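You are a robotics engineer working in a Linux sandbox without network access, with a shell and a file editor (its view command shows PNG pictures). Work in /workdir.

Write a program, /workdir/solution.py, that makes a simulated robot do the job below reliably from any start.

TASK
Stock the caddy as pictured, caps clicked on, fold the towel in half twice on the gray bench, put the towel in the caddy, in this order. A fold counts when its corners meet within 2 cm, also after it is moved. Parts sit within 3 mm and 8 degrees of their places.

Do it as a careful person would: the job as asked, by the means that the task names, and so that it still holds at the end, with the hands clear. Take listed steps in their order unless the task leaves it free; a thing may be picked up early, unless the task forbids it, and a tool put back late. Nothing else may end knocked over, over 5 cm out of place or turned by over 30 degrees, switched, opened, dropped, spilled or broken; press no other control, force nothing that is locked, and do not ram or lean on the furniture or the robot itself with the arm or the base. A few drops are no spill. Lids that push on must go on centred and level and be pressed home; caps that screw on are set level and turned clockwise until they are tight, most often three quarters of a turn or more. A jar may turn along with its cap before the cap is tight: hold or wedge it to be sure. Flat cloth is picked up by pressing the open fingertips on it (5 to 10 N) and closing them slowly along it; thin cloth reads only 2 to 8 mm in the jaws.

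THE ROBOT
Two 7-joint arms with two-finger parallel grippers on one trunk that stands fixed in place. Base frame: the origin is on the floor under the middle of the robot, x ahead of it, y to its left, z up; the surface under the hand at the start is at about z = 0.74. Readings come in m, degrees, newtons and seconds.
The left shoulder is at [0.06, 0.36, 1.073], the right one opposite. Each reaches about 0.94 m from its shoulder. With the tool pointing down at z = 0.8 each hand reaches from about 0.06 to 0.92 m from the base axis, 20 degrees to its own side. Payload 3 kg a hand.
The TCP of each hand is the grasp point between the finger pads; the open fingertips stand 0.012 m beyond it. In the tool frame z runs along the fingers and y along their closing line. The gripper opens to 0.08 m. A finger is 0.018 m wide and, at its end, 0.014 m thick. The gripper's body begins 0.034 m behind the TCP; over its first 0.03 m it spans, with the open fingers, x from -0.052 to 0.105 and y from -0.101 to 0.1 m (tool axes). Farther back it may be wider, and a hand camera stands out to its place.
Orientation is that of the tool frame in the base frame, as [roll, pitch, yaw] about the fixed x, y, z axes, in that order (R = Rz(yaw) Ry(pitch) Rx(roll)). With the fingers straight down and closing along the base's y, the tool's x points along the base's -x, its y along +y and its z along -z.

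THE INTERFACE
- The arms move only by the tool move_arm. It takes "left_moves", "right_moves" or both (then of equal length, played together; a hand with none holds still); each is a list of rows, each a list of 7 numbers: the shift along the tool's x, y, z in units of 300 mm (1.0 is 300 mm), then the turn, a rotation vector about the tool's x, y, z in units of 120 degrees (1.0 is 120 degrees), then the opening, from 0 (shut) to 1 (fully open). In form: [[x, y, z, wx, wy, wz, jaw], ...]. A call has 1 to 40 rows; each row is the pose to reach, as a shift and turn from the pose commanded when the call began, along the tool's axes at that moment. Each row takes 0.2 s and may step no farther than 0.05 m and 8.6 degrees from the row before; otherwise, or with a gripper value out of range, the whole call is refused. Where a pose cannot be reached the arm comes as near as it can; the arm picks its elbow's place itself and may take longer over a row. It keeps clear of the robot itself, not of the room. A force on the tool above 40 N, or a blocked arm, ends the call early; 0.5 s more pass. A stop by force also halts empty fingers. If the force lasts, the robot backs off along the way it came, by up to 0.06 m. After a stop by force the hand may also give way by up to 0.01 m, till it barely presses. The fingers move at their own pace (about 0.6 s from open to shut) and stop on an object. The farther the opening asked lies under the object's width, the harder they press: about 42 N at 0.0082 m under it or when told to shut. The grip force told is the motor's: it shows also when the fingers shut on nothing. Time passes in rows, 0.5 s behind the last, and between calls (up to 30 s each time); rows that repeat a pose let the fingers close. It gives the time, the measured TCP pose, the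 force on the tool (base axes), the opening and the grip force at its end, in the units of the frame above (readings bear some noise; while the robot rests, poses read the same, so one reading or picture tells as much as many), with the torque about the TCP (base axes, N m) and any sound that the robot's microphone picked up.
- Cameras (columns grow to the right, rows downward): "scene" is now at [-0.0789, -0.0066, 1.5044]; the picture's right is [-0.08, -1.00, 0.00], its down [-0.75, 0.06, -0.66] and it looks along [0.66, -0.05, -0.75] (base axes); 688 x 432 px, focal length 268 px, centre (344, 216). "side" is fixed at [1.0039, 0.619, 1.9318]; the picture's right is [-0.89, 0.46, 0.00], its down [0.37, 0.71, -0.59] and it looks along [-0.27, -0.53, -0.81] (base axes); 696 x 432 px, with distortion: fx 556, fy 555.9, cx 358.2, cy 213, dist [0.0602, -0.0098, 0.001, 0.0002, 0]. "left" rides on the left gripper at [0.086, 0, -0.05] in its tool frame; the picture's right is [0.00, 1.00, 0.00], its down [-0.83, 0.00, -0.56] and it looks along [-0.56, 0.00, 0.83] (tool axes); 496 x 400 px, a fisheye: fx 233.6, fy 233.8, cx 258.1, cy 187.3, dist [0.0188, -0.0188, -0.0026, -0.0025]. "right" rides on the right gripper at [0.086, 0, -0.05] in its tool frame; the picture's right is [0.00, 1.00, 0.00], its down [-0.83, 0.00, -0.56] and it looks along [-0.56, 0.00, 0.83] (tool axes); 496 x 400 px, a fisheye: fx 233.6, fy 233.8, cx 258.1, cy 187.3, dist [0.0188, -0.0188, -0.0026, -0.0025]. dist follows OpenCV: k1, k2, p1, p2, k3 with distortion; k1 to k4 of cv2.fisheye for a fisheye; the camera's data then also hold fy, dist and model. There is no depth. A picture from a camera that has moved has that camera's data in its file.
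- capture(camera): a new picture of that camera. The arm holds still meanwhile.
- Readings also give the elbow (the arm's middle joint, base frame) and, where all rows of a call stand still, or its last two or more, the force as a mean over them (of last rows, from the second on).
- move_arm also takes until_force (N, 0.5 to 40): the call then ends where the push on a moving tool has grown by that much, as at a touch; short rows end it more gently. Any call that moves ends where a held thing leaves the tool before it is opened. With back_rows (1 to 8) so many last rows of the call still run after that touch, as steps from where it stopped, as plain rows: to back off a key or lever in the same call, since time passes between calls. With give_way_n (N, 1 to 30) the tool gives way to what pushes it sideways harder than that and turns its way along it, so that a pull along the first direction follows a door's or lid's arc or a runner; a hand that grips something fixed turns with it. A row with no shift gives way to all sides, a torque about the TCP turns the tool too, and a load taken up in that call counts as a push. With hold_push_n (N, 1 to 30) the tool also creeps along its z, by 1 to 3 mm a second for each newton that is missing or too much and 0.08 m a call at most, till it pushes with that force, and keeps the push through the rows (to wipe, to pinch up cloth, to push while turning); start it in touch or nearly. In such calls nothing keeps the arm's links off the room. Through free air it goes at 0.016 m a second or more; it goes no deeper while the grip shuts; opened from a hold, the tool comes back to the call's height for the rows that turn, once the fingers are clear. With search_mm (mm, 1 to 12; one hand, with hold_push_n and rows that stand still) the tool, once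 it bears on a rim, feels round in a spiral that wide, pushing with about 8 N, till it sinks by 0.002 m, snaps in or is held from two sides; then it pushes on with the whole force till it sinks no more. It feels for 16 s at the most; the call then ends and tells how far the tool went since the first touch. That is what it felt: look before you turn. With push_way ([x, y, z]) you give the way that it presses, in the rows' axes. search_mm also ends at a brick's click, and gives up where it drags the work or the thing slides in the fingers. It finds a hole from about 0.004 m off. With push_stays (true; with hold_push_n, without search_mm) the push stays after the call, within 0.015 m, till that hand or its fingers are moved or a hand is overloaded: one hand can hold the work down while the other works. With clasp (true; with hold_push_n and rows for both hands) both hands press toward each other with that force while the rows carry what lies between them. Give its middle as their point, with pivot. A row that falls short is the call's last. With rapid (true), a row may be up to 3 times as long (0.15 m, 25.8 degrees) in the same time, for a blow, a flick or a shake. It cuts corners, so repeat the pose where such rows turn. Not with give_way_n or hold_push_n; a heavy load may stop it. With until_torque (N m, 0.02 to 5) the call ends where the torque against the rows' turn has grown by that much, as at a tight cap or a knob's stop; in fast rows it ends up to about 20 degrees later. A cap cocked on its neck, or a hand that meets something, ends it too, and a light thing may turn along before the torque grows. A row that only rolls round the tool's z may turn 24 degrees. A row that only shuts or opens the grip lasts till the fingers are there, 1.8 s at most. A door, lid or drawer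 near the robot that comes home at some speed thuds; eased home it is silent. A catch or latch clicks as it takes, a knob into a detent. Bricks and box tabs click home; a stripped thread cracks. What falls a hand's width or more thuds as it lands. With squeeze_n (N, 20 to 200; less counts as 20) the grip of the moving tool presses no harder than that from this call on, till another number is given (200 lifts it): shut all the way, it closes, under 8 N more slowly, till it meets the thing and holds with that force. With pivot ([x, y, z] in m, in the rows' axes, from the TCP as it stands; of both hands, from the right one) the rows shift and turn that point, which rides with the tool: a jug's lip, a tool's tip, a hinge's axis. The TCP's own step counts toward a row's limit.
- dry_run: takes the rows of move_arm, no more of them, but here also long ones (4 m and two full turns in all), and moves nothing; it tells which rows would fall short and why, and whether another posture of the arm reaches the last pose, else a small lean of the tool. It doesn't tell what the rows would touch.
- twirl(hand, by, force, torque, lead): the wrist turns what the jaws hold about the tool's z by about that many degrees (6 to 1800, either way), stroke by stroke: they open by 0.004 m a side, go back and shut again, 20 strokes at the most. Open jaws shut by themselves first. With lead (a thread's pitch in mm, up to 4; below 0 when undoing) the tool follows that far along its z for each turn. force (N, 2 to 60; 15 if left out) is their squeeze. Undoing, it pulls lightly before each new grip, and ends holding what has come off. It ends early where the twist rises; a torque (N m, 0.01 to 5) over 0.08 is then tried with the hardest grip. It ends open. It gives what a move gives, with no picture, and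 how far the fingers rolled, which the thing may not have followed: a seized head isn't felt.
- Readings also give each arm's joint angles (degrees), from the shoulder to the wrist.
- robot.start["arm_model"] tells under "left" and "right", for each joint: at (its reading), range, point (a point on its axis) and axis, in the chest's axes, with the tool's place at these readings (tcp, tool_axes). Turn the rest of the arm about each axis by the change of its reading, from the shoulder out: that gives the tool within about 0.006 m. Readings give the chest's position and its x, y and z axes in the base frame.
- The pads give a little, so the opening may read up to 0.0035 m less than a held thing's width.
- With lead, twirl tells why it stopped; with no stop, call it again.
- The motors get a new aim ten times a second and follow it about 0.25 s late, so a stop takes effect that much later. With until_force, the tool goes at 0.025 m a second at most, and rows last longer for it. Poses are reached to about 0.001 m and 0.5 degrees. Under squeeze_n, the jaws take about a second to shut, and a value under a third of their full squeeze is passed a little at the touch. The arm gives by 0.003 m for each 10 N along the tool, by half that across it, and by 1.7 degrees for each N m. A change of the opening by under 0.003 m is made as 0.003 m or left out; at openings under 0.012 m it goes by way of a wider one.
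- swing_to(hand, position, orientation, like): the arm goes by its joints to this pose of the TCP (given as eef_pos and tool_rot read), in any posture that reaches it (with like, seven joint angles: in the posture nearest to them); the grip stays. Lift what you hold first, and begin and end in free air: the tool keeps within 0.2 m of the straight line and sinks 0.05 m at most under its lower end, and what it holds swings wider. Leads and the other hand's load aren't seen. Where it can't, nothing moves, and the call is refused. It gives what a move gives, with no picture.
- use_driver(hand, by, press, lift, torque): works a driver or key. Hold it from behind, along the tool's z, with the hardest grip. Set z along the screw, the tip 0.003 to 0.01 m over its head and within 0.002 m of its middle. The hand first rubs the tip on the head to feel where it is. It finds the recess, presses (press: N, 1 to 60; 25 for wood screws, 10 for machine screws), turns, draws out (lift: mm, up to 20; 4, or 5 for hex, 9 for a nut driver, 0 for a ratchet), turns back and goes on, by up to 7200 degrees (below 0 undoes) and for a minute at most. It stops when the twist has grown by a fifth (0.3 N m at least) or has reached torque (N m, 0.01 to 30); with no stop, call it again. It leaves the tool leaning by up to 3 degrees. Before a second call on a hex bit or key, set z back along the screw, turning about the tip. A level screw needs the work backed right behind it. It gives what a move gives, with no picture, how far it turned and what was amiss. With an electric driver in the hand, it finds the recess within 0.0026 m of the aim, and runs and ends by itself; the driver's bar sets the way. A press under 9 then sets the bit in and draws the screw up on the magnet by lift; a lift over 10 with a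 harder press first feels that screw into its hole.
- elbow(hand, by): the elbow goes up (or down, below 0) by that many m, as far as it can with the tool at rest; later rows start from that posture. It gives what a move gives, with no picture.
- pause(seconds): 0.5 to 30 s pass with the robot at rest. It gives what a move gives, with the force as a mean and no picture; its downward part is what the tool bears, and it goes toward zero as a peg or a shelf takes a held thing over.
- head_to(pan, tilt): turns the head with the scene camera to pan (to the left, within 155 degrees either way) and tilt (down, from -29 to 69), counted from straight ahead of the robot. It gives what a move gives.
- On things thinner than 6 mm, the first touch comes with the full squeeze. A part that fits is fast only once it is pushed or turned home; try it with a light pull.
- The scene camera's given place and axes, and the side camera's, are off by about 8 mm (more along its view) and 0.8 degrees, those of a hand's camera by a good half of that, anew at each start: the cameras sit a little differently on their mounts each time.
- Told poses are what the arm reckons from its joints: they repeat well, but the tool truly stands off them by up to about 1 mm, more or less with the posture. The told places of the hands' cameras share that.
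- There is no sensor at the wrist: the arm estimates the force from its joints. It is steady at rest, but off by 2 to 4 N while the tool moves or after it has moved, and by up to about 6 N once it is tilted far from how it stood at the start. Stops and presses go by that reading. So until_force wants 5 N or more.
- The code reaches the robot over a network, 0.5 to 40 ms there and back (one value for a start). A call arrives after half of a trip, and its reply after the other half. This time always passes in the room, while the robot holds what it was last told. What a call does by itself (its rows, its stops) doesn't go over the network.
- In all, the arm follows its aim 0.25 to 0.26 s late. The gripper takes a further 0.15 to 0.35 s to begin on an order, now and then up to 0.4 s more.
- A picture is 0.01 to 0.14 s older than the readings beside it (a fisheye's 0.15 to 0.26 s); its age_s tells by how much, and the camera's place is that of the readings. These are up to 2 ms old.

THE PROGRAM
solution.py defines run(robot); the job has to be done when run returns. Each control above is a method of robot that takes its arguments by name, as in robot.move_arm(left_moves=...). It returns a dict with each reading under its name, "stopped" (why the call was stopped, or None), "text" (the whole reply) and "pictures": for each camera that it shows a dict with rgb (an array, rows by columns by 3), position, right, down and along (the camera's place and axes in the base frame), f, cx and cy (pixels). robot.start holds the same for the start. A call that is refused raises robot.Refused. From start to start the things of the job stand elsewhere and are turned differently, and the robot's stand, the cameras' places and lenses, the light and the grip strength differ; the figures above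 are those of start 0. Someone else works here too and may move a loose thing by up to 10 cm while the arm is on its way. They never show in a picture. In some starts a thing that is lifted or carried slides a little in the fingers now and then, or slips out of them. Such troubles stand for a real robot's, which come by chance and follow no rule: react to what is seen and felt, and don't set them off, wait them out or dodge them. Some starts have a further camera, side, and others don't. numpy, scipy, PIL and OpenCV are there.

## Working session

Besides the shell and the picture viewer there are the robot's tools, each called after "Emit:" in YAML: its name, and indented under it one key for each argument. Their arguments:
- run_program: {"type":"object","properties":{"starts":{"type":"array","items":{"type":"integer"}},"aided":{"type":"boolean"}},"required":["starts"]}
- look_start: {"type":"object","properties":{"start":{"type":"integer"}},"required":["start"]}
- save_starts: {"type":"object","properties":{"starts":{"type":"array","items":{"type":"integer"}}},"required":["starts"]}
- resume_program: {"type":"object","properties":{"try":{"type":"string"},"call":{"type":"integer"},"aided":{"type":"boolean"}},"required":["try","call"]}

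Start 0 reads:
time: 0.0
left_eef_pos: [0.5965, 0.2008, 1.0397]
left_tool_rot: [180.0, 0.0, -179.9]
left_force: [0.0, 0.0, 0.0]
left_wrist_torque: [0.0, 0.0, 0.0]
left_gripper_width: 0.08
left_gripper_force: 0.1
left_joint angles: [9.4, 3.9, 7.3, 118.5, -0.6, 57.6, 17.0]
left_elbow: [0.1601, 0.3331, 1.3828]
right_eef_pos: [0.5857, -0.3721, 0.9903]
right_tool_rot: [180.0, 0.0, 179.9]
right_force: [0.0, 0.0, 0.0]
right_wrist_torque: [0.0, 0.0, 0.0]
right_gripper_width: 0.08
right_gripper_force: 0.2
right_joint angles: [-1.9, 1.9, 0.5, 128.9, 0.0, 49.1, -1.2]
right_elbow: [0.153, -0.3622, 1.386]
chest position: [-0.0001, -0.0, 1.0732]
chest axes: [[1.0, 0.0004, 0.0], [-0.0004, 1.0, 0.0], [0.0, 0.0, 1.0]]
head pan, tilt: [-4.5, 48.5]
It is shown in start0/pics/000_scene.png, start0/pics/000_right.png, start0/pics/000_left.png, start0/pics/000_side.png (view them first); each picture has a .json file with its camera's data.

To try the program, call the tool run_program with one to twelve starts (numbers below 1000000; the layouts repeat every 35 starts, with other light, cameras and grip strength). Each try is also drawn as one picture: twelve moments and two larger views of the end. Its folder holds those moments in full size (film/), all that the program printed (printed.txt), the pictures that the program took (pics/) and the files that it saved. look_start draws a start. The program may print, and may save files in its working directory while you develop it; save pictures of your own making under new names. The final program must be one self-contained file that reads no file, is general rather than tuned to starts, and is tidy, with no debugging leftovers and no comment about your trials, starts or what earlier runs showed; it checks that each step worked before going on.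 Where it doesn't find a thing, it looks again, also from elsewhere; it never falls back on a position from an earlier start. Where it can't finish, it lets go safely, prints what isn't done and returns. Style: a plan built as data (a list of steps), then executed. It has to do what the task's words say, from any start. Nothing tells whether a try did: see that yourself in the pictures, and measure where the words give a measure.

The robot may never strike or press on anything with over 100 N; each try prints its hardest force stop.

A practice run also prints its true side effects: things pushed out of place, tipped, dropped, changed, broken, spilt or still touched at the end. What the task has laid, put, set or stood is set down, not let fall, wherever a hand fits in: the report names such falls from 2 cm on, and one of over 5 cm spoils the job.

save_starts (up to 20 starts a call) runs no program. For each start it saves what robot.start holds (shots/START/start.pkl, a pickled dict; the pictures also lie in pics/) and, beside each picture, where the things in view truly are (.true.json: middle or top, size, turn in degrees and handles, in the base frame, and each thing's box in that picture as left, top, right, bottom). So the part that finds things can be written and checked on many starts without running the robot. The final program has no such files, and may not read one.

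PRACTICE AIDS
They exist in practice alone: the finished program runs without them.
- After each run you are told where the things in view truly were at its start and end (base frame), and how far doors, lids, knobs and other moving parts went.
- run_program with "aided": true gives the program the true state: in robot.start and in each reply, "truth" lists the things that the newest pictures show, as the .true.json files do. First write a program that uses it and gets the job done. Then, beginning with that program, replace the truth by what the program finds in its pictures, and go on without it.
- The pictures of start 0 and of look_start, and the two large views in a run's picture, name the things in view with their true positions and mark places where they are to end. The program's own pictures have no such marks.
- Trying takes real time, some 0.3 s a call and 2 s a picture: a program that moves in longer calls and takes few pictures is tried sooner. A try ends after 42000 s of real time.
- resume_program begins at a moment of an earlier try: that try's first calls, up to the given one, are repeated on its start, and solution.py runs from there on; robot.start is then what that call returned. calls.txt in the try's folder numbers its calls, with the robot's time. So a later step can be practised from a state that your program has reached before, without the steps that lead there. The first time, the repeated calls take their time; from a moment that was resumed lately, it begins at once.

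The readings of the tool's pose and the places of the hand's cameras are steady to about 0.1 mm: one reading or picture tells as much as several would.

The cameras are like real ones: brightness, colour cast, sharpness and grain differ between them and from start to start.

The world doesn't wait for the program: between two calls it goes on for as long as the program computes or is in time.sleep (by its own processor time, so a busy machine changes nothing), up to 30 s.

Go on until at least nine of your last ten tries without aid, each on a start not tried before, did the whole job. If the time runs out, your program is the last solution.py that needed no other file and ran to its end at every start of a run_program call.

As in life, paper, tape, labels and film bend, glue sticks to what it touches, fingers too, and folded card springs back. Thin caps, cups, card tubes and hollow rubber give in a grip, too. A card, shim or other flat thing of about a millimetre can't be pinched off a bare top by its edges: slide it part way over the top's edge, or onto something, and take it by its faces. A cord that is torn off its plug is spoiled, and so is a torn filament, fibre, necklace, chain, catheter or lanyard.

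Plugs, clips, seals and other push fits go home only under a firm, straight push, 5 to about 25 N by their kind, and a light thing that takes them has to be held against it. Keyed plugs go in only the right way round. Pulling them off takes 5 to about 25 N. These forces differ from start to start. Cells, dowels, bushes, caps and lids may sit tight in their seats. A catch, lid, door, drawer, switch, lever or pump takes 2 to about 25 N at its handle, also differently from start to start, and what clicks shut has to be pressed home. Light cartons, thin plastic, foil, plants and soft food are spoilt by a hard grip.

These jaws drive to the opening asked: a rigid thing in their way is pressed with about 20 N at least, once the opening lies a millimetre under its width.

```bash
cd /workdir; ls -laR . | head -50; cat start0/pics/*.json; nproc; free -g; python3 -c "import cv2, scipy, numpy, sys; print(cv2.__version__, scipy.__version__, numpy.__version__, sys.version)"
```

```text
.:
total 16
drwxr-xr-x  4 agent agent 4096 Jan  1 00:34 .
drwxr-xr-x 22 root  root  4096 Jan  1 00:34 ..
drwxr-xr-x  2 agent agent 4096 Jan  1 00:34 pics
drwxr-xr-x  3 agent agent 4096 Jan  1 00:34 start0

./pics:
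total 8
drwxr-xr-x 2 agent agent 4096 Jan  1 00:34 .
drwxr-xr-x 4 agent agent 4096 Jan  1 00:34 ..

./start0:
total 12
drwxr-xr-x 3 agent agent 4096 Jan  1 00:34 .
drwxr-xr-x 4 agent agent 4096 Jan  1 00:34 ..
drwxr-xr-x 2 agent agent 4096 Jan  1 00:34 pics

./start0/pics:
total 1504
drwxr-xr-x 2 agent agent   4096 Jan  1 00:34 .
drwxr-xr-x 3 agent agent   4096 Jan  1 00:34 ..
-rw-r--r-- 1 agent agent    274 Jan  1  1970 000_left.json
-rw-r--r-- 1 agent agent 256102 Jan  1  1970 000_left.png
-rw-r--r-- 1 agent agent    274 Jan  1  1970 000_right.json
-rw-r--r-- 1 agent agent 300658 Jan  1  1970 000_right.png
-rw-r--r-- 1 agent agent    198 Jan  1  1970 000_scene.json
-rw-r--r-- 1 agent agent 471982 Jan  1  1970 000_scene.png
-rw-r--r-- 1 agent agent    273 Jan  1  1970 000_side.json
-rw-r--r-- 1 agent agent 475736 Jan  1  1970 000_side.png
{"position": [0.5108, 0.2002, 1.0908], "right": [-0.0007, 1.0, -0.0014], "down": [0.8269, 0.0013, 0.5623], "along": [0.5623, -0.0007, -0.8269], "f": 233.6, "cx": 258.1, "cy": 187.3, "fy": 233.8, "dist": [0.0188, -0.0188, -0.0026, -0.0025], "model": "fisheye", "age_s": 0.19}{"position": [0.4992, -0.3722, 1.0397], "right": [0.0018, 1.0, -0.0012], "down": [0.8262, -0.0008, 0.5633], "along": [0.5633, -0.002, -0.8262], "f": 233.6, "cx": 258.1, "cy": 187.3, "fy": 233.8, "dist": [0.0188, -0.0188, -0.0026, -0.0025], "model": "fisheye", "age_s": 0.22}{"position": [-0.0789, -0.0066, 1.5044], "right": [-0.0772, -0.997, 0.0], "down": [-0.7464, 0.0578, -0.663], "along": [0.661, -0.0512, -0.7487], "f": 267.8, "cx": 344.0, "cy": 216.0, "age_s": 0.024}{"position": [1.0039, 0.619, 1.9318], "right": [-0.8862, 0.4634, 0.0], "down": [0.373, 0.7135, -0.5931], "along": [-0.2748, -0.5256, -0.8051], "f": 556.0, "cx": 358.2, "cy": 213.0, "fy": 555.9, "dist": [0.0602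, -0.0098, 0.001, 0.0002, 0], "model": "radial", "age_s": 0.041}2
               total        used        free      shared  buff/cache   available
Mem:               3           0           3           0           0           3
Swap:              0           0           0
4.12.0 1.16.1 2.3.5 3.13.15 (main, Aug  5 2026, 12:25:43) [GCC 15.3.0]
```

View /workdir/start0/pics/000_scene.png

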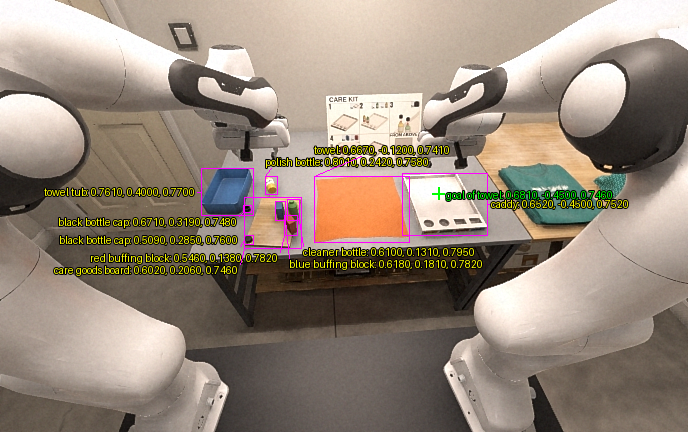

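View /workdir/start0/pics/000_right.png

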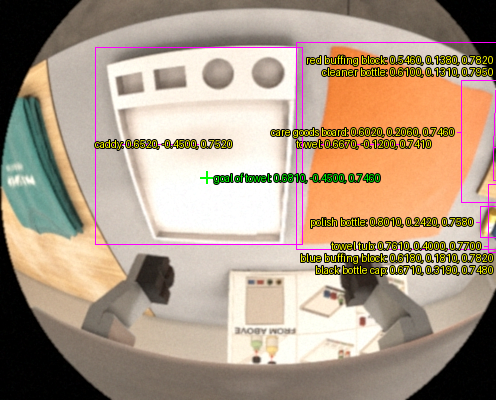

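View /workdir/start0/pics/000_left.png

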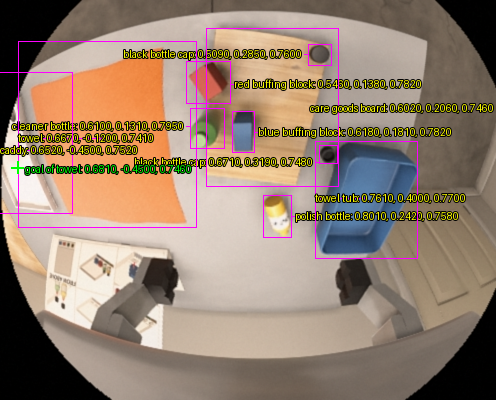

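View /workdir/start0/pics/000_side.png

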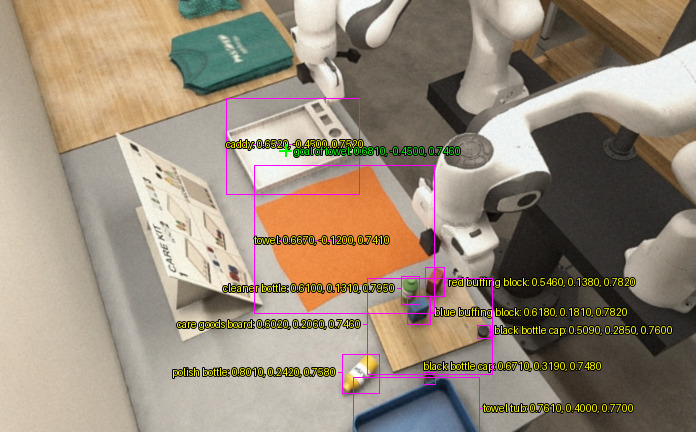

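Emit:
save_starts:
  starts: [0,1,2,3,4,5,6,7,8,9,10,11,12,13,14,15,16,17,18,19]

```text
shots/0: start.pkl, pics/000_scene.true.json, pics/000_right.true.json, pics/000_left.true.json, pics/000_side.true.json
shots/1: start.pkl, pics/000_scene.true.json, pics/000_right.true.json, pics/000_left.true.json, pics/000_side.true.json
shots/2: start.pkl, pics/000_scene.true.json, pics/000_right.true.json, pics/000_left.true.json, pics/000_side.true.json
shots/3: start.pkl, pics/000_scene.true.json, pics/000_right.true.json, pics/000_left.true.json, pics/000_side.true.json
shots/4: start.pkl, pics/000_scene.true.json, pics/000_right.true.json, pics/000_left.true.json, pics/000_side.true.json
shots/5: start.pkl, pics/000_scene.true.json, pics/000_right.true.json, pics/000_left.true.json, pics/000_side.true.json
shots/6: start.pkl, pics/000_scene.true.json, pics/000_right.true.json, pics/000_left.true.json, pics/000_side.true.json
shots/7: start.pkl, pics/000_scene.true.json, pics/000_right.true.json, pics/000_left.true.json, pics/000_side.true.json
shots/8: start.pkl, pics/000_scene.true.json, pics/000_right.true.json, pics/000_left.true.json, pics/000_side.true.json
shots/9: start.pkl, pics/000_scene.true.json, pics/000_right.true.json, pics/000_left.true.json, pics/000_side.true.json
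shots/10: start.pkl, pics/000_scene.true.json, pics/000_right.true.json, pics/000_left.true.json, pics/000_side.true.json
shots/11: start.pkl, pics/000_scene.true.json, pics/000_right.true.json, pics/000_left.true.json, pics/000_side.true.json
shots/12: start.pkl, pics/000_scene.true.json, pics/000_right.true.json, pics/000_left.true.json, pics/000_side.true.json
shots/13: start.pkl, pics/000_scene.true.json, pics/000_right.true.json, pics/000_left.true.json, pics/000_side.true.json
shots/14: start.pkl, pics/000_scene.true.json, pics/000_right.true.json, pics/000_left.true.json, pics/000_side.true.json
shots/15: start.pkl, pics/000_scene.true.json, pics/000_right.true.json, pics/000_left.true.json, pics/000_side.true.json
shots/16: start.pkl, pics/000_scene.true.json, pics/000_right.true.json, pics/000_left.true.json, pics/000_side.true.json
shots/17: start.pkl, pics/000_scene.true.json, pics/000_right.true.json, pics/000_left.true.json, pics/000_side.true.json
shots/18: start.pkl, pics/000_scene.true.json, pics/000_right.true.json, pics/000_left.true.json, pics/000_side.true.json
shots/19: start.pkl, pics/000_scene.true.json, pics/000_right.true.json, pics/000_left.true.json, pics/000_side.true.json
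```

```bash
cd /workdir; ls shots/0 shots/0/pics; cat shots/0/pics/000_scene.true.json; echo; python3 -c "
import pickle
d=pickle.load(open('shots/0/start.pkl','rb'))
for k,v in d.items():
    if k=='pictures':
        for c,p in v.items(): print(c,{a:(b.shape if a=='rgb' else b) for a,b in p.items()})
    else: print(k,repr(v))
"
```

```text
shots/0:
pics
start.pkl

shots/0/pics:
000_left.json
000_left.png
000_left.true.json
000_right.json
000_right.png
000_right.true.json
000_scene.json
000_scene.png
000_scene.true.json
000_side.json
000_side.png
000_side.true.json
{"time_s": 0.0, "things": [{"name": "polish bottle", "centre": [0.801, 0.242, 0.758], "size": [0.036, 0.036, 0.087], "yaw": -72.0, "tilt": 90, "foot_top_z": [0.734, 0.782], "box": [265, 176, 277, 194]}, {"name": "cleaner bottle", "centre": [0.61, 0.131, 0.795], "size": [0.036, 0.036, 0.087], "yaw": 74.0, "tilt": 0, "foot_top_z": [0.752, 0.839], "box": [287, 199, 299, 220]}, {"name": "red buffing block", "centre": [0.546, 0.138, 0.782], "size": [0.04, 0.025, 0.06], "yaw": -149.0, "tilt": 0, "foot_top_z": [0.752, 0.812], "box": [284, 215, 297, 235]}, {"name": "blue buffing block", "centre": [0.618, 0.181, 0.782], "size": [0.04, 0.025, 0.06], "yaw": 1.0, "tilt": 0, "foot_top_z": [0.752, 0.812], "box": [275, 201, 285, 220]}, {"name": "black bottle cap", "centre": [0.671, 0.319, 0.748], "size": [0.026, 0.026, 0.016], "yaw": -152.0, "tilt": 180, "foot_top_z": [0.74, 0.756], "box": [243, 205, 251, 212]}, {"name": "black bottle cap", "centre": [0.509, 0.285, 0.76], "size": [0.026, 0.026, 0.016], "yaw": 79.0, "tilt": 0, "foot_top_z": [0.752, 0.768], "box": [244, 235, 253, 244]}, {"name": "towel", "centre": [0.667, -0.12, 0.741], "corners": [[0.493, 0.059, 0.741], [0.492, -0.283, 0.741], [0.833, -0.293, 0.741], [0.834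, 0.051, 0.741]], "top_z": 0.742, "own_corners": [[0.493, 0.059, 0.741], [0.492, -0.283, 0.741], [0.833, -0.293, 0.741], [0.834, 0.051, 0.741]], "lies_open": 1.0, "box": [314, 176, 409, 242]}, {"name": "gray bench", "top": [0.847, -0.12, 0.74], "size": [1.2, 0.79], "yaw": 90.0}, {"name": "caddy", "top": [0.681, -0.45, 0.746], "size": [0.224, 0.236], "yaw": -90.0}, {"name": "caddy", "centre": [0.652, -0.45, 0.752], "size": [0.24, 0.31, 0.024], "yaw": -90.0, "tilt": 0, "foot_top_z": [0.74, 0.764], "box": [402, 173, 487, 235]}, {"name": "care goods board", "centre": [0.602, 0.206, 0.746], "size": [0.16, 0.24, 0.012], "yaw": -98.0, "tilt": 0, "foot_top_z": [0.74, 0.752], "box": [244, 197, 301, 248]}, {"name": "towel tub", "centre": [0.761, 0.4, 0.77], "size": [0.14, 0.22, 0.06], "yaw": -94.0, "tilt": 0, "foot_top_z": [0.74, 0.8], "box": [201, 168, 253, 215]}]}
stopped None
text 'time: 0.0\nleft_eef_pos: [0.5965, 0.2008, 1.0397]\nleft_tool_rot: [180.0, 0.0, -179.9]\nleft_force: [0.0, 0.0, 0.0]\nleft_wrist_torque: [0.0, 0.0, 0.0]\nleft_gripper_width: 0.08\nleft_gripper_force: 0.1\nleft_joint angles: [9.4, 3.9, 7.3, 118.5, -0.6, 57.6, 17.0]\nleft_elbow: [0.1601, 0.3331, 1.3828]\nright_eef_pos: [0.5857, -0.3721, 0.9903]\nright_tool_rot: [180.0, 0.0, 179.9]\nright_force: [0.0, 0.0, 0.0]\nright_wrist_torque: [0.0, 0.0, 0.0]\nright_gripper_width: 0.08\nright_gripper_force: 0.2\nright_joint angles: [-1.9, 1.9, 0.5, 128.9, 0.0, 49.1, -1.2]\nright_elbow: [0.153, -0.3622, 1.386]\nchest position: [-0.0001, -0.0, 1.0732]\nchest axes: [[1.0, 0.0004, 0.0], [-0.0004, 1.0, 0.0], [0.0, 0.0, 1.0]]\nhead pan, tilt: [-4.5, 48.5]'
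time 0.0
left_eef_pos [0.5965, 0.2008, 1.0397]
left_tool_rot [180.0, 0.0, -179.9]
left_force [0.0, 0.0, 0.0]
left_wrist_torque [0.0, 0.0, 0.0]
left_gripper_width 0.08
left_gripper_force 0.1
left_joint angles [9.4, 3.9, 7.3, 118.5, -0.6, 57.6, 17.0]
left_elbow [0.1601, 0.3331, 1.3828]
right_eef_pos [0.5857, -0.3721, 0.9903]
right_tool_rot [180.0, 0.0, 179.9]
right_force [0.0, 0.0, 0.0]
right_wrist_torque [0.0, 0.0, 0.0]
right_gripper_width 0.08
right_gripper_force 0.2
right_joint angles [-1.9, 1.9, 0.5, 128.9, 0.0, 49.1, -1.2]
right_elbow [0.153, -0.3622, 1.386]
chest position [-0.0001, -0.0, 1.0732]
chest axes [[1.0, 0.0004, 0.0], [-0.0004, 1.0, 0.0], [0.0, 0.0, 1.0]]
head pan, tilt [-4.5, 48.5]
scene {'position': array([-0.0789, -0.0066,  1.5044]), 'right': array([-0.0772, -0.997 ,  0.    ]), 'down': array([-0.7464,  0.0578, -0.663 ]), 'along': array([ 0.661 , -0.0512, -0.7487]), 'f': 267.8, 'cx': 344.0, 'cy': 216.0, 'age_s': 0.024, 'rgb': (432, 688, 3)}
right {'position': array([ 0.4992, -0.3722,  1.0397]), 'right': array([ 0.0018,  1.    , -0.0012]), 'down': array([ 8.262e-01, -8.000e-04,  5.633e-01]), 'along': array([ 0.5633, -0.002 , -0.8262]), 'f': 233.6, 'cx': 258.1, 'cy': 187.3, 'fy': 233.8, 'dist': array([ 0.0188, -0.0188, -0.0026, -0.0025]), 'model': 'fisheye', 'age_s': 0.22, 'rgb': (400, 496, 3)}
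left {'position': array([0.5108, 0.2002, 1.0908]), 'right': array([-7.0e-04,  1.0e+00, -1.4e-03]), 'down': array([0.8269, 0.0013, 0.5623]), 'along': array([ 5.623e-01, -7.000e-04, -8.269e-01]), 'f': 233.6, 'cx': 258.1, 'cy': 187.3, 'fy': 233.8, 'dist': array([ 0.0188, -0.0188, -0.0026, -0.0025]), 'model': 'fisheye', 'age_s': 0.19, 'rgb': (400, 496, 3)}
side {'position': array([1.0039, 0.619 , 1.9318]), 'right': array([-0.8862,  0.4634,  0.    ]), 'down': array([ 0.373 ,  0.7135, -0.5931]), 'along': array([-0.2748, -0.5256, -0.8051]), 'f': 556.0, 'cx': 358.2, 'cy': 213.0, 'fy': 555.9, 'dist': array([ 0.0602, -0.0098,  0.001 ,  0.0002,  0.    ]), 'model': 'radial', 'age_s': 0.041, 'rgb': (432, 696, 3)}
arm_model {'left': {'at': [9.41, 3.87, 7.27, 118.55, -0.57, 57.64, 17.0], 'range': [[-164.0, 164.0], [-99.0, 99.0], [-164.0, 164.0], [6.0, 174.0], [-164.0, 164.0], [-33.0, 179.0], [-209.0, 119.0]], 'point': [[0.06, 0.36, 0.0], [0.06, 0.36, 0.0], [0.0811, 0.3565, 0.3153], [0.1599, 0.3329, 0.3098], [0.5126, 0.2262, 0.1737], [0.5126, 0.2262, 0.1737], [0.5967, 0.2005, 0.0667]], 'axis': [[0.0, 0.0, -1.0], [0.1634, 0.9866, 0.0], [-0.0666, 0.011, -0.9977], [0.2866, 0.958, -0.0085], [-0.8077, 0.2464, 0.5356], [0.2917, 0.9565, -0.0001], [0.0005, 0.0, 1.0]], 'slides': [False, False, False, False, False, False, False], 'tcp': [0.5966, 0.2005, -0.0333], 'tool_axes': [[-1.0, -0.0006, 0.0005], [-0.0006, 1.0, 0.0], [-0.0005, 0.0, -1.0]]}, 'right': {'at': [-1.9, 1.93, 0.55, 128.94, -0.01, 49.1, -1.24], 'range': [[-164.0, 164.0], [-99.0, 99.0], [-164.0, 164.0], [6.0, 174.0], [-164.0, 164.0], [-33.0, 179.0], [-209.0, 119.0]], 'point': [[0.06, -0.36, 0.0], [0.06, -0.36, 0.0], [0.0707, -0.3604, 0.3158], [0.1531, -0.3623, 0.313], [0.4973, -0.3703, 0.1241], [0.4973, -0.3703, 0.1241], [0.5853, -0.3724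, 0.0171]], 'axis': [[0.0, 0.0, 1.0], [0.0331, 0.9995, 0.0], [0.0337, -0.0011, 0.9994], [0.0236, 0.9997, 0.0003], [0.7559, -0.0176, -0.6544], [0.0235, 0.9997, 0.0002], [0.0004, 0.0002, -1.0]], 'slides': [False, False, False, False, False, False, False], 'tcp': [0.5854, -0.3724, -0.0829], 'tool_axes': [[-1.0, 0.0018, -0.0004], [0.0018, 1.0, 0.0002], [0.0004, 0.0002, -1.0]]}}
```

Emit:
save_starts:
  starts: [20,21,22,23,24,25,26,27,28,29,30,31,32,33,34,35,36,37,38,39]

```text
shots/20: start.pkl, pics/000_scene.true.json, pics/000_right.true.json, pics/000_left.true.json, pics/000_side.true.json
shots/21: start.pkl, pics/000_scene.true.json, pics/000_right.true.json, pics/000_left.true.json, pics/000_side.true.json
shots/22: start.pkl, pics/000_scene.true.json, pics/000_right.true.json, pics/000_left.true.json, pics/000_side.true.json
shots/23: start.pkl, pics/000_scene.true.json, pics/000_right.true.json, pics/000_left.true.json, pics/000_side.true.json
shots/24: start.pkl, pics/000_scene.true.json, pics/000_right.true.json, pics/000_left.true.json, pics/000_side.true.json
shots/25: start.pkl, pics/000_scene.true.json, pics/000_right.true.json, pics/000_left.true.json, pics/000_side.true.json
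shots/26: start.pkl, pics/000_scene.true.json, pics/000_right.true.json, pics/000_left.true.json, pics/000_side.true.json
shots/27: start.pkl, pics/000_scene.true.json, pics/000_right.true.json, pics/000_left.true.json, pics/000_side.true.json
shots/28: start.pkl, pics/000_scene.true.json, pics/000_right.true.json, pics/000_left.true.json, pics/000_side.true.json
shots/29: start.pkl, pics/000_scene.true.json, pics/000_right.true.json, pics/000_left.true.json, pics/000_side.true.json
shots/30: start.pkl, pics/000_scene.true.json, pics/000_right.true.json, pics/000_left.true.json, pics/000_side.true.json
shots/31: start.pkl, pics/000_scene.true.json, pics/000_right.true.json, pics/000_left.true.json, pics/000_side.true.json
shots/32: start.pkl, pics/000_scene.true.json, pics/000_right.true.json, pics/000_left.true.json, pics/000_side.true.json
shots/33: start.pkl, pics/000_scene.true.json, pics/000_right.true.json, pics/000_left.true.json, pics/000_side.true.json
shots/34: start.pkl, pics/000_scene.true.json, pics/000_right.true.json, pics/000_left.true.json, pics/000_side.true.json
shots/35: start.pkl, pics/000_scene.true.json, pics/000_right.true.json, pics/000_left.true.json, pics/000_side.true.json
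shots/36: start.pkl, pics/000_scene.true.json, pics/000_right.true.json, pics/000_left.true.json, pics/000_side.true.json
shots/37: start.pkl, pics/000_scene.true.json, pics/000_right.true.json, pics/000_left.true.json, pics/000_side.true.json
shots/38: start.pkl, pics/000_scene.true.json, pics/000_right.true.json, pics/000_left.true.json, pics/000_side.true.json
shots/39: start.pkl, pics/000_scene.true.json, pics/000_right.true.json, pics/000_left.true.json, pics/000_side.true.json
```

```bash
cd /workdir; mkdir -p dev; cat > dev/listing.py <<'E'
import json,glob,sys,pickle
for s in map(int,sys.argv[1:]):
    seen={}
    d=pickle.load(open(f'shots/{s}/start.pkl','rb'))
    for f in sorted(glob.glob(f'shots/{s}/pics/*.true.json')):
        for t in json.load(open(f))['things']:
            k=(t['name'],tuple(t.get('centre',t.get('top'))))
            seen[k]=t
    print('==',s,list(d['pictures']),d['left_eef_pos'],d['right_eef_pos'],d['chest position'],d['head pan, tilt'])
    for k,t in sorted(seen.items()):
        print('  ',t['name'],t.get('centre',t.get('top')),t.get('size'),t.get('yaw'),t.get('tilt'),t.get('corners',''))
E
python3 dev/listing.py 0 1 2 3 4 5 6 7 8 9
```

```text
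== 0 ['scene', 'right', 'left', 'side'] [0.5965, 0.2008, 1.0397] [0.5857, -0.3721, 0.9903] [-0.0001, -0.0, 1.0732] [-4.5, 48.5]
   black bottle cap [0.509, 0.285, 0.76] [0.026, 0.026, 0.016] 79.0 0 
   black bottle cap [0.671, 0.319, 0.748] [0.026, 0.026, 0.016] -152.0 180 
   blue buffing block [0.618, 0.181, 0.782] [0.04, 0.025, 0.06] 1.0 0 
   caddy [0.652, -0.45, 0.752] [0.24, 0.31, 0.024] -90.0 0 
   caddy [0.681, -0.45, 0.746] [0.224, 0.236] -90.0 None 
   care goods board [0.602, 0.206, 0.746] [0.16, 0.24, 0.012] -98.0 0 
   cleaner bottle [0.61, 0.131, 0.795] [0.036, 0.036, 0.087] 74.0 0 
   gray bench [0.847, -0.12, 0.74] [1.2, 0.79] 90.0 None 
   polish bottle [0.801, 0.242, 0.758] [0.036, 0.036, 0.087] -72.0 90 
   red buffing block [0.546, 0.138, 0.782] [0.04, 0.025, 0.06] -149.0 0 
   towel [0.667, -0.12, 0.741] None None None [[0.493, 0.059, 0.741], [0.492, -0.283, 0.741], [0.833, -0.293, 0.741], [0.834, 0.051, 0.741]]
   towel tub [0.761, 0.4, 0.77] [0.14, 0.22, 0.06] -94.0 0 
== 1 ['scene', 'right', 'left', 'side'] [0.6469, -0.0116, 1.032] [0.4344, -0.3764, 1.0673] [0.0001, 0.0002, 1.073] [-7.2, 53.0]
   black bottle cap [0.343, 0.1, 0.748] [0.026, 0.026, 0.016] 22.0 0 
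   black bottle cap [0.503, 0.06, 0.76] [0.026, 0.026, 0.016] 71.0 0 
   blue buffing block [0.418, -0.041, 0.754] [0.04, 0.025, 0.06] -171.0 88 
   caddy [0.502, -0.55, 0.752] [0.24, 0.31, 0.024] -90.0 0 
   caddy [0.531, -0.55, 0.746] [0.224, 0.236] -90.0 None 
   care goods board [0.477, 0.1, 0.746] [0.16, 0.24, 0.012] -90.0 0 
   cleaner bottle [0.669, 0.043, 0.758] [0.036, 0.036, 0.087] 89.0 90 
   gray bench [0.697, -0.22, 0.74] [1.2, 0.79] 90.0 None 
   polish bottle [0.592, 0.138, 0.795] [0.036, 0.036, 0.087] 46.0 0 
   red buffing block [0.495, -0.033, 0.753] [0.04, 0.025, 0.06] -175.0 88 
   towel [0.517, -0.221, 0.741] None None None [[0.344, -0.043, 0.741], [0.342, -0.383, 0.741], [0.683, -0.393, 0.741], [0.684, -0.049, 0.741]]
   towel tub [0.65, 0.283, 0.77] [0.14, 0.22, 0.06] -81.0 0 
== 2 ['scene', 'right', 'left', 'side'] [0.6173, 0.1482, 1.0143] [0.4082, -0.3653, 1.072] [-0.0001, -0.0, 1.0729] [-3.8, 50.5]
   black bottle cap [0.411, 0.057, 0.748] [0.026, 0.026, 0.016] -31.0 0 
   black bottle cap [0.638, 0.056, 0.748] [0.026, 0.026, 0.016] -152.0 0 
   blue buffing block [0.639, 0.206, 0.782] [0.04, 0.025, 0.06] -40.0 0 
   caddy [0.552, -0.5, 0.752] [0.24, 0.31, 0.024] -90.0 0 
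   caddy [0.581, -0.5, 0.746] [0.224, 0.236] -90.0 None 
   care goods board [0.527, 0.15, 0.746] [0.16, 0.24, 0.012] -90.0 0 
   cleaner bottle [0.465, 0.093, 0.795] [0.036, 0.036, 0.087] -19.0 0 
   gray bench [0.747, -0.17, 0.74] [1.2, 0.79] 90.0 None 
   polish bottle [0.542, 0.203, 0.795] [0.036, 0.036, 0.087] 128.0 0 
   red buffing block [0.437, 0.203, 0.782] [0.04, 0.025, 0.06] 6.0 0 
   towel [0.567, -0.17, 0.741] None None None [[0.393, 0.009, 0.741], [0.392, -0.333, 0.741], [0.733, -0.343, 0.741], [0.734, 0.001, 0.741]]
   towel tub [0.809, 0.333, 0.77] [0.14, 0.22, 0.06] -80.0 0 
== 3 ['scene', 'right', 'left', 'side'] [0.5769, 0.1321, 0.9911] [0.4615, -0.266, 1.0143] [-0.0001, -0.0002, 1.0731] [-9.4, 50.3]
   black bottle cap [0.568, 0.202, 0.76] [0.026, 0.026, 0.016] 64.0 0 
   black bottle cap [0.7, 0.056, 0.748] [0.026, 0.026, 0.016] -60.0 0 
   blue buffing block [0.645, 0.097, 0.782] [0.04, 0.025, 0.06] 153.0 0 
   caddy [0.652, -0.5, 0.752] [0.24, 0.31, 0.024] -90.0 0 
   caddy [0.681, -0.5, 0.746] [0.224, 0.236] -90.0 None 
   care goods board [0.627, 0.15, 0.746] [0.16, 0.24, 0.012] -90.0 0 
   cleaner bottle [0.809, 0.161, 0.758] [0.036, 0.036, 0.087] -90.0 90 
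   gray bench [0.847, -0.17, 0.74] [1.2, 0.79] 90.0 None 
   polish bottle [0.682, 0.291, 0.758] [0.036, 0.036, 0.087] -155.0 90 
   red buffing block [0.664, 0.16, 0.782] [0.04, 0.025, 0.06] -169.0 0 
   towel [0.667, -0.171, 0.741] None None None [[0.493, 0.009, 0.741], [0.492, -0.333, 0.741], [0.833, -0.343, 0.741], [0.834, 0.0, 0.741]]
   towel tub [0.82, 0.362, 0.77] [0.14, 0.22, 0.06] -89.0 0 
== 4 ['scene', 'right', 'left', 'side'] [0.4087, 0.0402, 1.075] [0.4914, -0.4024, 1.0388] [-0.0, 0.0001, 1.073] [-11.9, 52.5]
   black bottle cap [0.394, 0.192, 0.748] [0.026, 0.026, 0.016] -125.0 0 
   black bottle cap [0.448, 0.194, 0.748] [0.026, 0.026, 0.016] -67.0 0 
   blue buffing block [0.66, 0.195, 0.77] [0.04, 0.025, 0.06] -91.0 0 
   caddy [0.552, -0.55, 0.752] [0.24, 0.31, 0.024] -90.0 0 
   caddy [0.581, -0.55, 0.746] [0.224, 0.236] -90.0 None 
   care goods board [0.527, 0.1, 0.746] [0.16, 0.24, 0.012] -90.0 0 
   cleaner bottle [0.641, 0.073, 0.795] [0.036, 0.036, 0.087] -121.0 0 
   gray bench [0.747, -0.22, 0.74] [1.2, 0.79] 90.0 None 
   polish bottle [0.477, 0.108, 0.795] [0.036, 0.036, 0.087] -7.0 0 
   red buffing block [0.501, 0.03, 0.782] [0.04, 0.025, 0.06] 31.0 0 
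   towel [0.567, -0.22, 0.741] None None None [[0.393, -0.041, 0.741], [0.392, -0.383, 0.741], [0.733, -0.393, 0.741], [0.734, -0.049, 0.741]]
== 5 ['scene', 'right', 'left', 'side'] [0.5317, 0.1008, 1.0051] [0.5152, -0.4524, 1.0186] [0.0, 0.0, 1.0731] [-3.6, 50.6]
   black bottle cap [0.412, 0.159, 0.76] [0.026, 0.026, 0.016] 133.0 0 
   black bottle cap [0.541, 0.106, 0.76] [0.026, 0.026, 0.016] 161.0 0 
   blue buffing block [0.668, 0.22, 0.752] [0.04, 0.025, 0.06] 91.0 90 
   caddy [0.552, -0.5, 0.752] [0.24, 0.31, 0.024] -90.0 0 
   caddy [0.581, -0.5, 0.746] [0.224, 0.236] -90.0 None 
   care goods board [0.515, 0.148, 0.746] [0.16, 0.24, 0.012] -88.0 0 
   cleaner bottle [0.701, 0.112, 0.758] [0.036, 0.036, 0.087] -89.0 90 
   gray bench [0.747, -0.17, 0.74] [1.2, 0.79] 90.0 None 
   polish bottle [0.563, 0.303, 0.758] [0.036, 0.036, 0.087] 2.0 90 
   red buffing block [0.475, 0.017, 0.753] [0.04, 0.025, 0.06] 2.0 88 
   towel [0.567, -0.17, 0.741] None None None [[0.393, 0.009, 0.741], [0.392, -0.333, 0.741], [0.733, -0.343, 0.741], [0.734, 0.001, 0.741]]
   towel tub [0.839, 0.292, 0.77] [0.14, 0.22, 0.06] -114.0 0 
== 6 ['scene', 'right', 'left', 'side'] [0.482, 0.0583, 0.9989] [0.4614, -0.4104, 1.0367] [-0.0, 0.0001, 1.0731] [-12.1, 55.1]
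   black bottle cap [0.366, 0.103, 0.76] [0.026, 0.026, 0.016] 134.0 0 
   black bottle cap [0.368, 0.193, 0.753] [0.026, 0.026, 0.016] -4.0 90 
   blue buffing block [0.445, 0.093, 0.782] [0.04, 0.025, 0.06] 37.0 0 
   caddy [0.502, -0.55, 0.752] [0.24, 0.31, 0.024] -90.0 0 
   caddy [0.531, -0.55, 0.746] [0.224, 0.236] -90.0 None 
   care goods board [0.471, 0.101, 0.746] [0.16, 0.24, 0.012] -90.0 0 
   cleaner bottle [0.602, 0.245, 0.758] [0.036, 0.036, 0.087] -10.0 90 
   gray bench [0.697, -0.22, 0.74] [1.2, 0.79] 90.0 None 
   polish bottle [0.532, 0.162, 0.795] [0.036, 0.036, 0.087] 10.0 0 
   red buffing block [0.353, 0.044, 0.782] [0.04, 0.025, 0.06] 90.0 0 
   towel [0.517, -0.22, 0.741] None None None [[0.343, -0.041, 0.741], [0.342, -0.383, 0.741], [0.683, -0.393, 0.741], [0.684, -0.049, 0.741]]
   towel tub [0.765, 0.282, 0.77] [0.14, 0.22, 0.06] -92.0 0 
== 7 ['scene', 'right', 'left', 'side'] [0.5302, 0.112, 1.0361] [0.4771, -0.3074, 1.0596] [-0.0001, -0.0002, 1.0729] [-5.2, 49.4]
   black bottle cap [0.478, 0.324, 0.748] [0.026, 0.026, 0.016] 108.0 180 
   black bottle cap [0.529, 0.202, 0.76] [0.026, 0.026, 0.016] 133.0 0 
   blue buffing block [0.693, 0.15, 0.782] [0.04, 0.025, 0.06] 30.0 0 
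   caddy [0.602, -0.45, 0.752] [0.24, 0.31, 0.024] -90.0 0 
   caddy [0.631, -0.45, 0.746] [0.224, 0.236] -90.0 None 
   care goods board [0.583, 0.205, 0.746] [0.16, 0.24, 0.012] -84.0 0 
   cleaner bottle [0.506, 0.042, 0.759] [0.036, 0.036, 0.087] -174.0 89 
   gray bench [0.797, -0.12, 0.74] [1.2, 0.79] 90.0 None 
   polish bottle [0.765, 0.229, 0.758] [0.036, 0.036, 0.087] -84.0 90 
   red buffing block [0.547, 0.278, 0.782] [0.04, 0.025, 0.06] -12.0 0 
   towel [0.617, -0.121, 0.741] None None None [[0.443, 0.059, 0.741], [0.442, -0.283, 0.741], [0.783, -0.293, 0.741], [0.784, 0.05, 0.741]]
== 8 ['scene', 'right', 'left', 'side'] [0.5016, 0.1127, 1.0307] [0.4304, -0.3933, 1.024] [0.0, -0.0001, 1.073] [-12.6, 56.0]
   black bottle cap [0.308, 0.129, 0.76] [0.026, 0.026, 0.016] 24.0 0 
   black bottle cap [0.353, 0.243, 0.748] [0.026, 0.026, 0.016] -16.0 0 
   blue buffing block [0.599, 0.135, 0.76] [0.04, 0.025, 0.06] 23.0 90 
   caddy [0.452, -0.5, 0.752] [0.24, 0.31, 0.024] -90.0 0 
   caddy [0.481, -0.5, 0.746] [0.224, 0.236] -90.0 None 
   care goods board [0.418, 0.155, 0.746] [0.16, 0.24, 0.012] -82.0 0 
   care kit leaflet [0.81, -0.101, 0.873] [0.42, 0.193, 0.265] -72.0 0 
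   cleaner bottle [0.448, 0.199, 0.795] [0.036, 0.036, 0.087] 134.0 0 
   gray bench [0.647, -0.17, 0.74] [1.2, 0.79] 90.0 None 
   polish bottle [0.58, 0.21, 0.758] [0.036, 0.036, 0.087] 78.0 90 
   red buffing block [0.399, 0.144, 0.782] [0.04, 0.025, 0.06] -96.0 0 
   towel [0.467, -0.17, 0.741] None None None [[0.293, 0.009, 0.741], [0.292, -0.333, 0.741], [0.633, -0.343, 0.741], [0.634, 0.001, 0.741]]
   towel tub [0.723, 0.293, 0.77] [0.14, 0.22, 0.06] -99.0 0 
== 9 ['scene', 'right', 'left', 'side'] [0.5619, 0.1083, 1.0549] [0.5403, -0.3664, 1.0743] [-0.0, 0.0002, 1.073] [-1.7, 49.2]
   black bottle cap [0.408, 0.203, 0.76] [0.026, 0.026, 0.016] -133.0 0 
   black bottle cap [0.463, 0.026, 0.748] [0.026, 0.026, 0.016] 7.0 180 
   blue buffing block [0.506, 0.13, 0.782] [0.04, 0.025, 0.06] 61.0 0 
   caddy [0.552, -0.5, 0.752] [0.24, 0.31, 0.024] -90.0 0 
   caddy [0.581, -0.5, 0.746] [0.224, 0.236] -90.0 None 
   care goods board [0.527, 0.15, 0.746] [0.16, 0.24, 0.012] -90.0 0 
   cleaner bottle [0.711, 0.123, 0.758] [0.036, 0.036, 0.087] -91.0 90 
   gray bench [0.747, -0.17, 0.74] [1.2, 0.79] 90.0 None 
   polish bottle [0.606, -0.011, 0.759] [0.036, 0.036, 0.087] -1.0 89 
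   red buffing block [0.507, 0.228, 0.782] [0.04, 0.025, 0.06] -15.0 0 
   towel [0.567, -0.17, 0.741] None None None [[0.393, 0.009, 0.741], [0.392, -0.333, 0.741], [0.733, -0.343, 0.741], [0.734, 0.001, 0.741]]
   towel tub [0.723, 0.331, 0.77] [0.14, 0.22, 0.06] -84.0 0 
```

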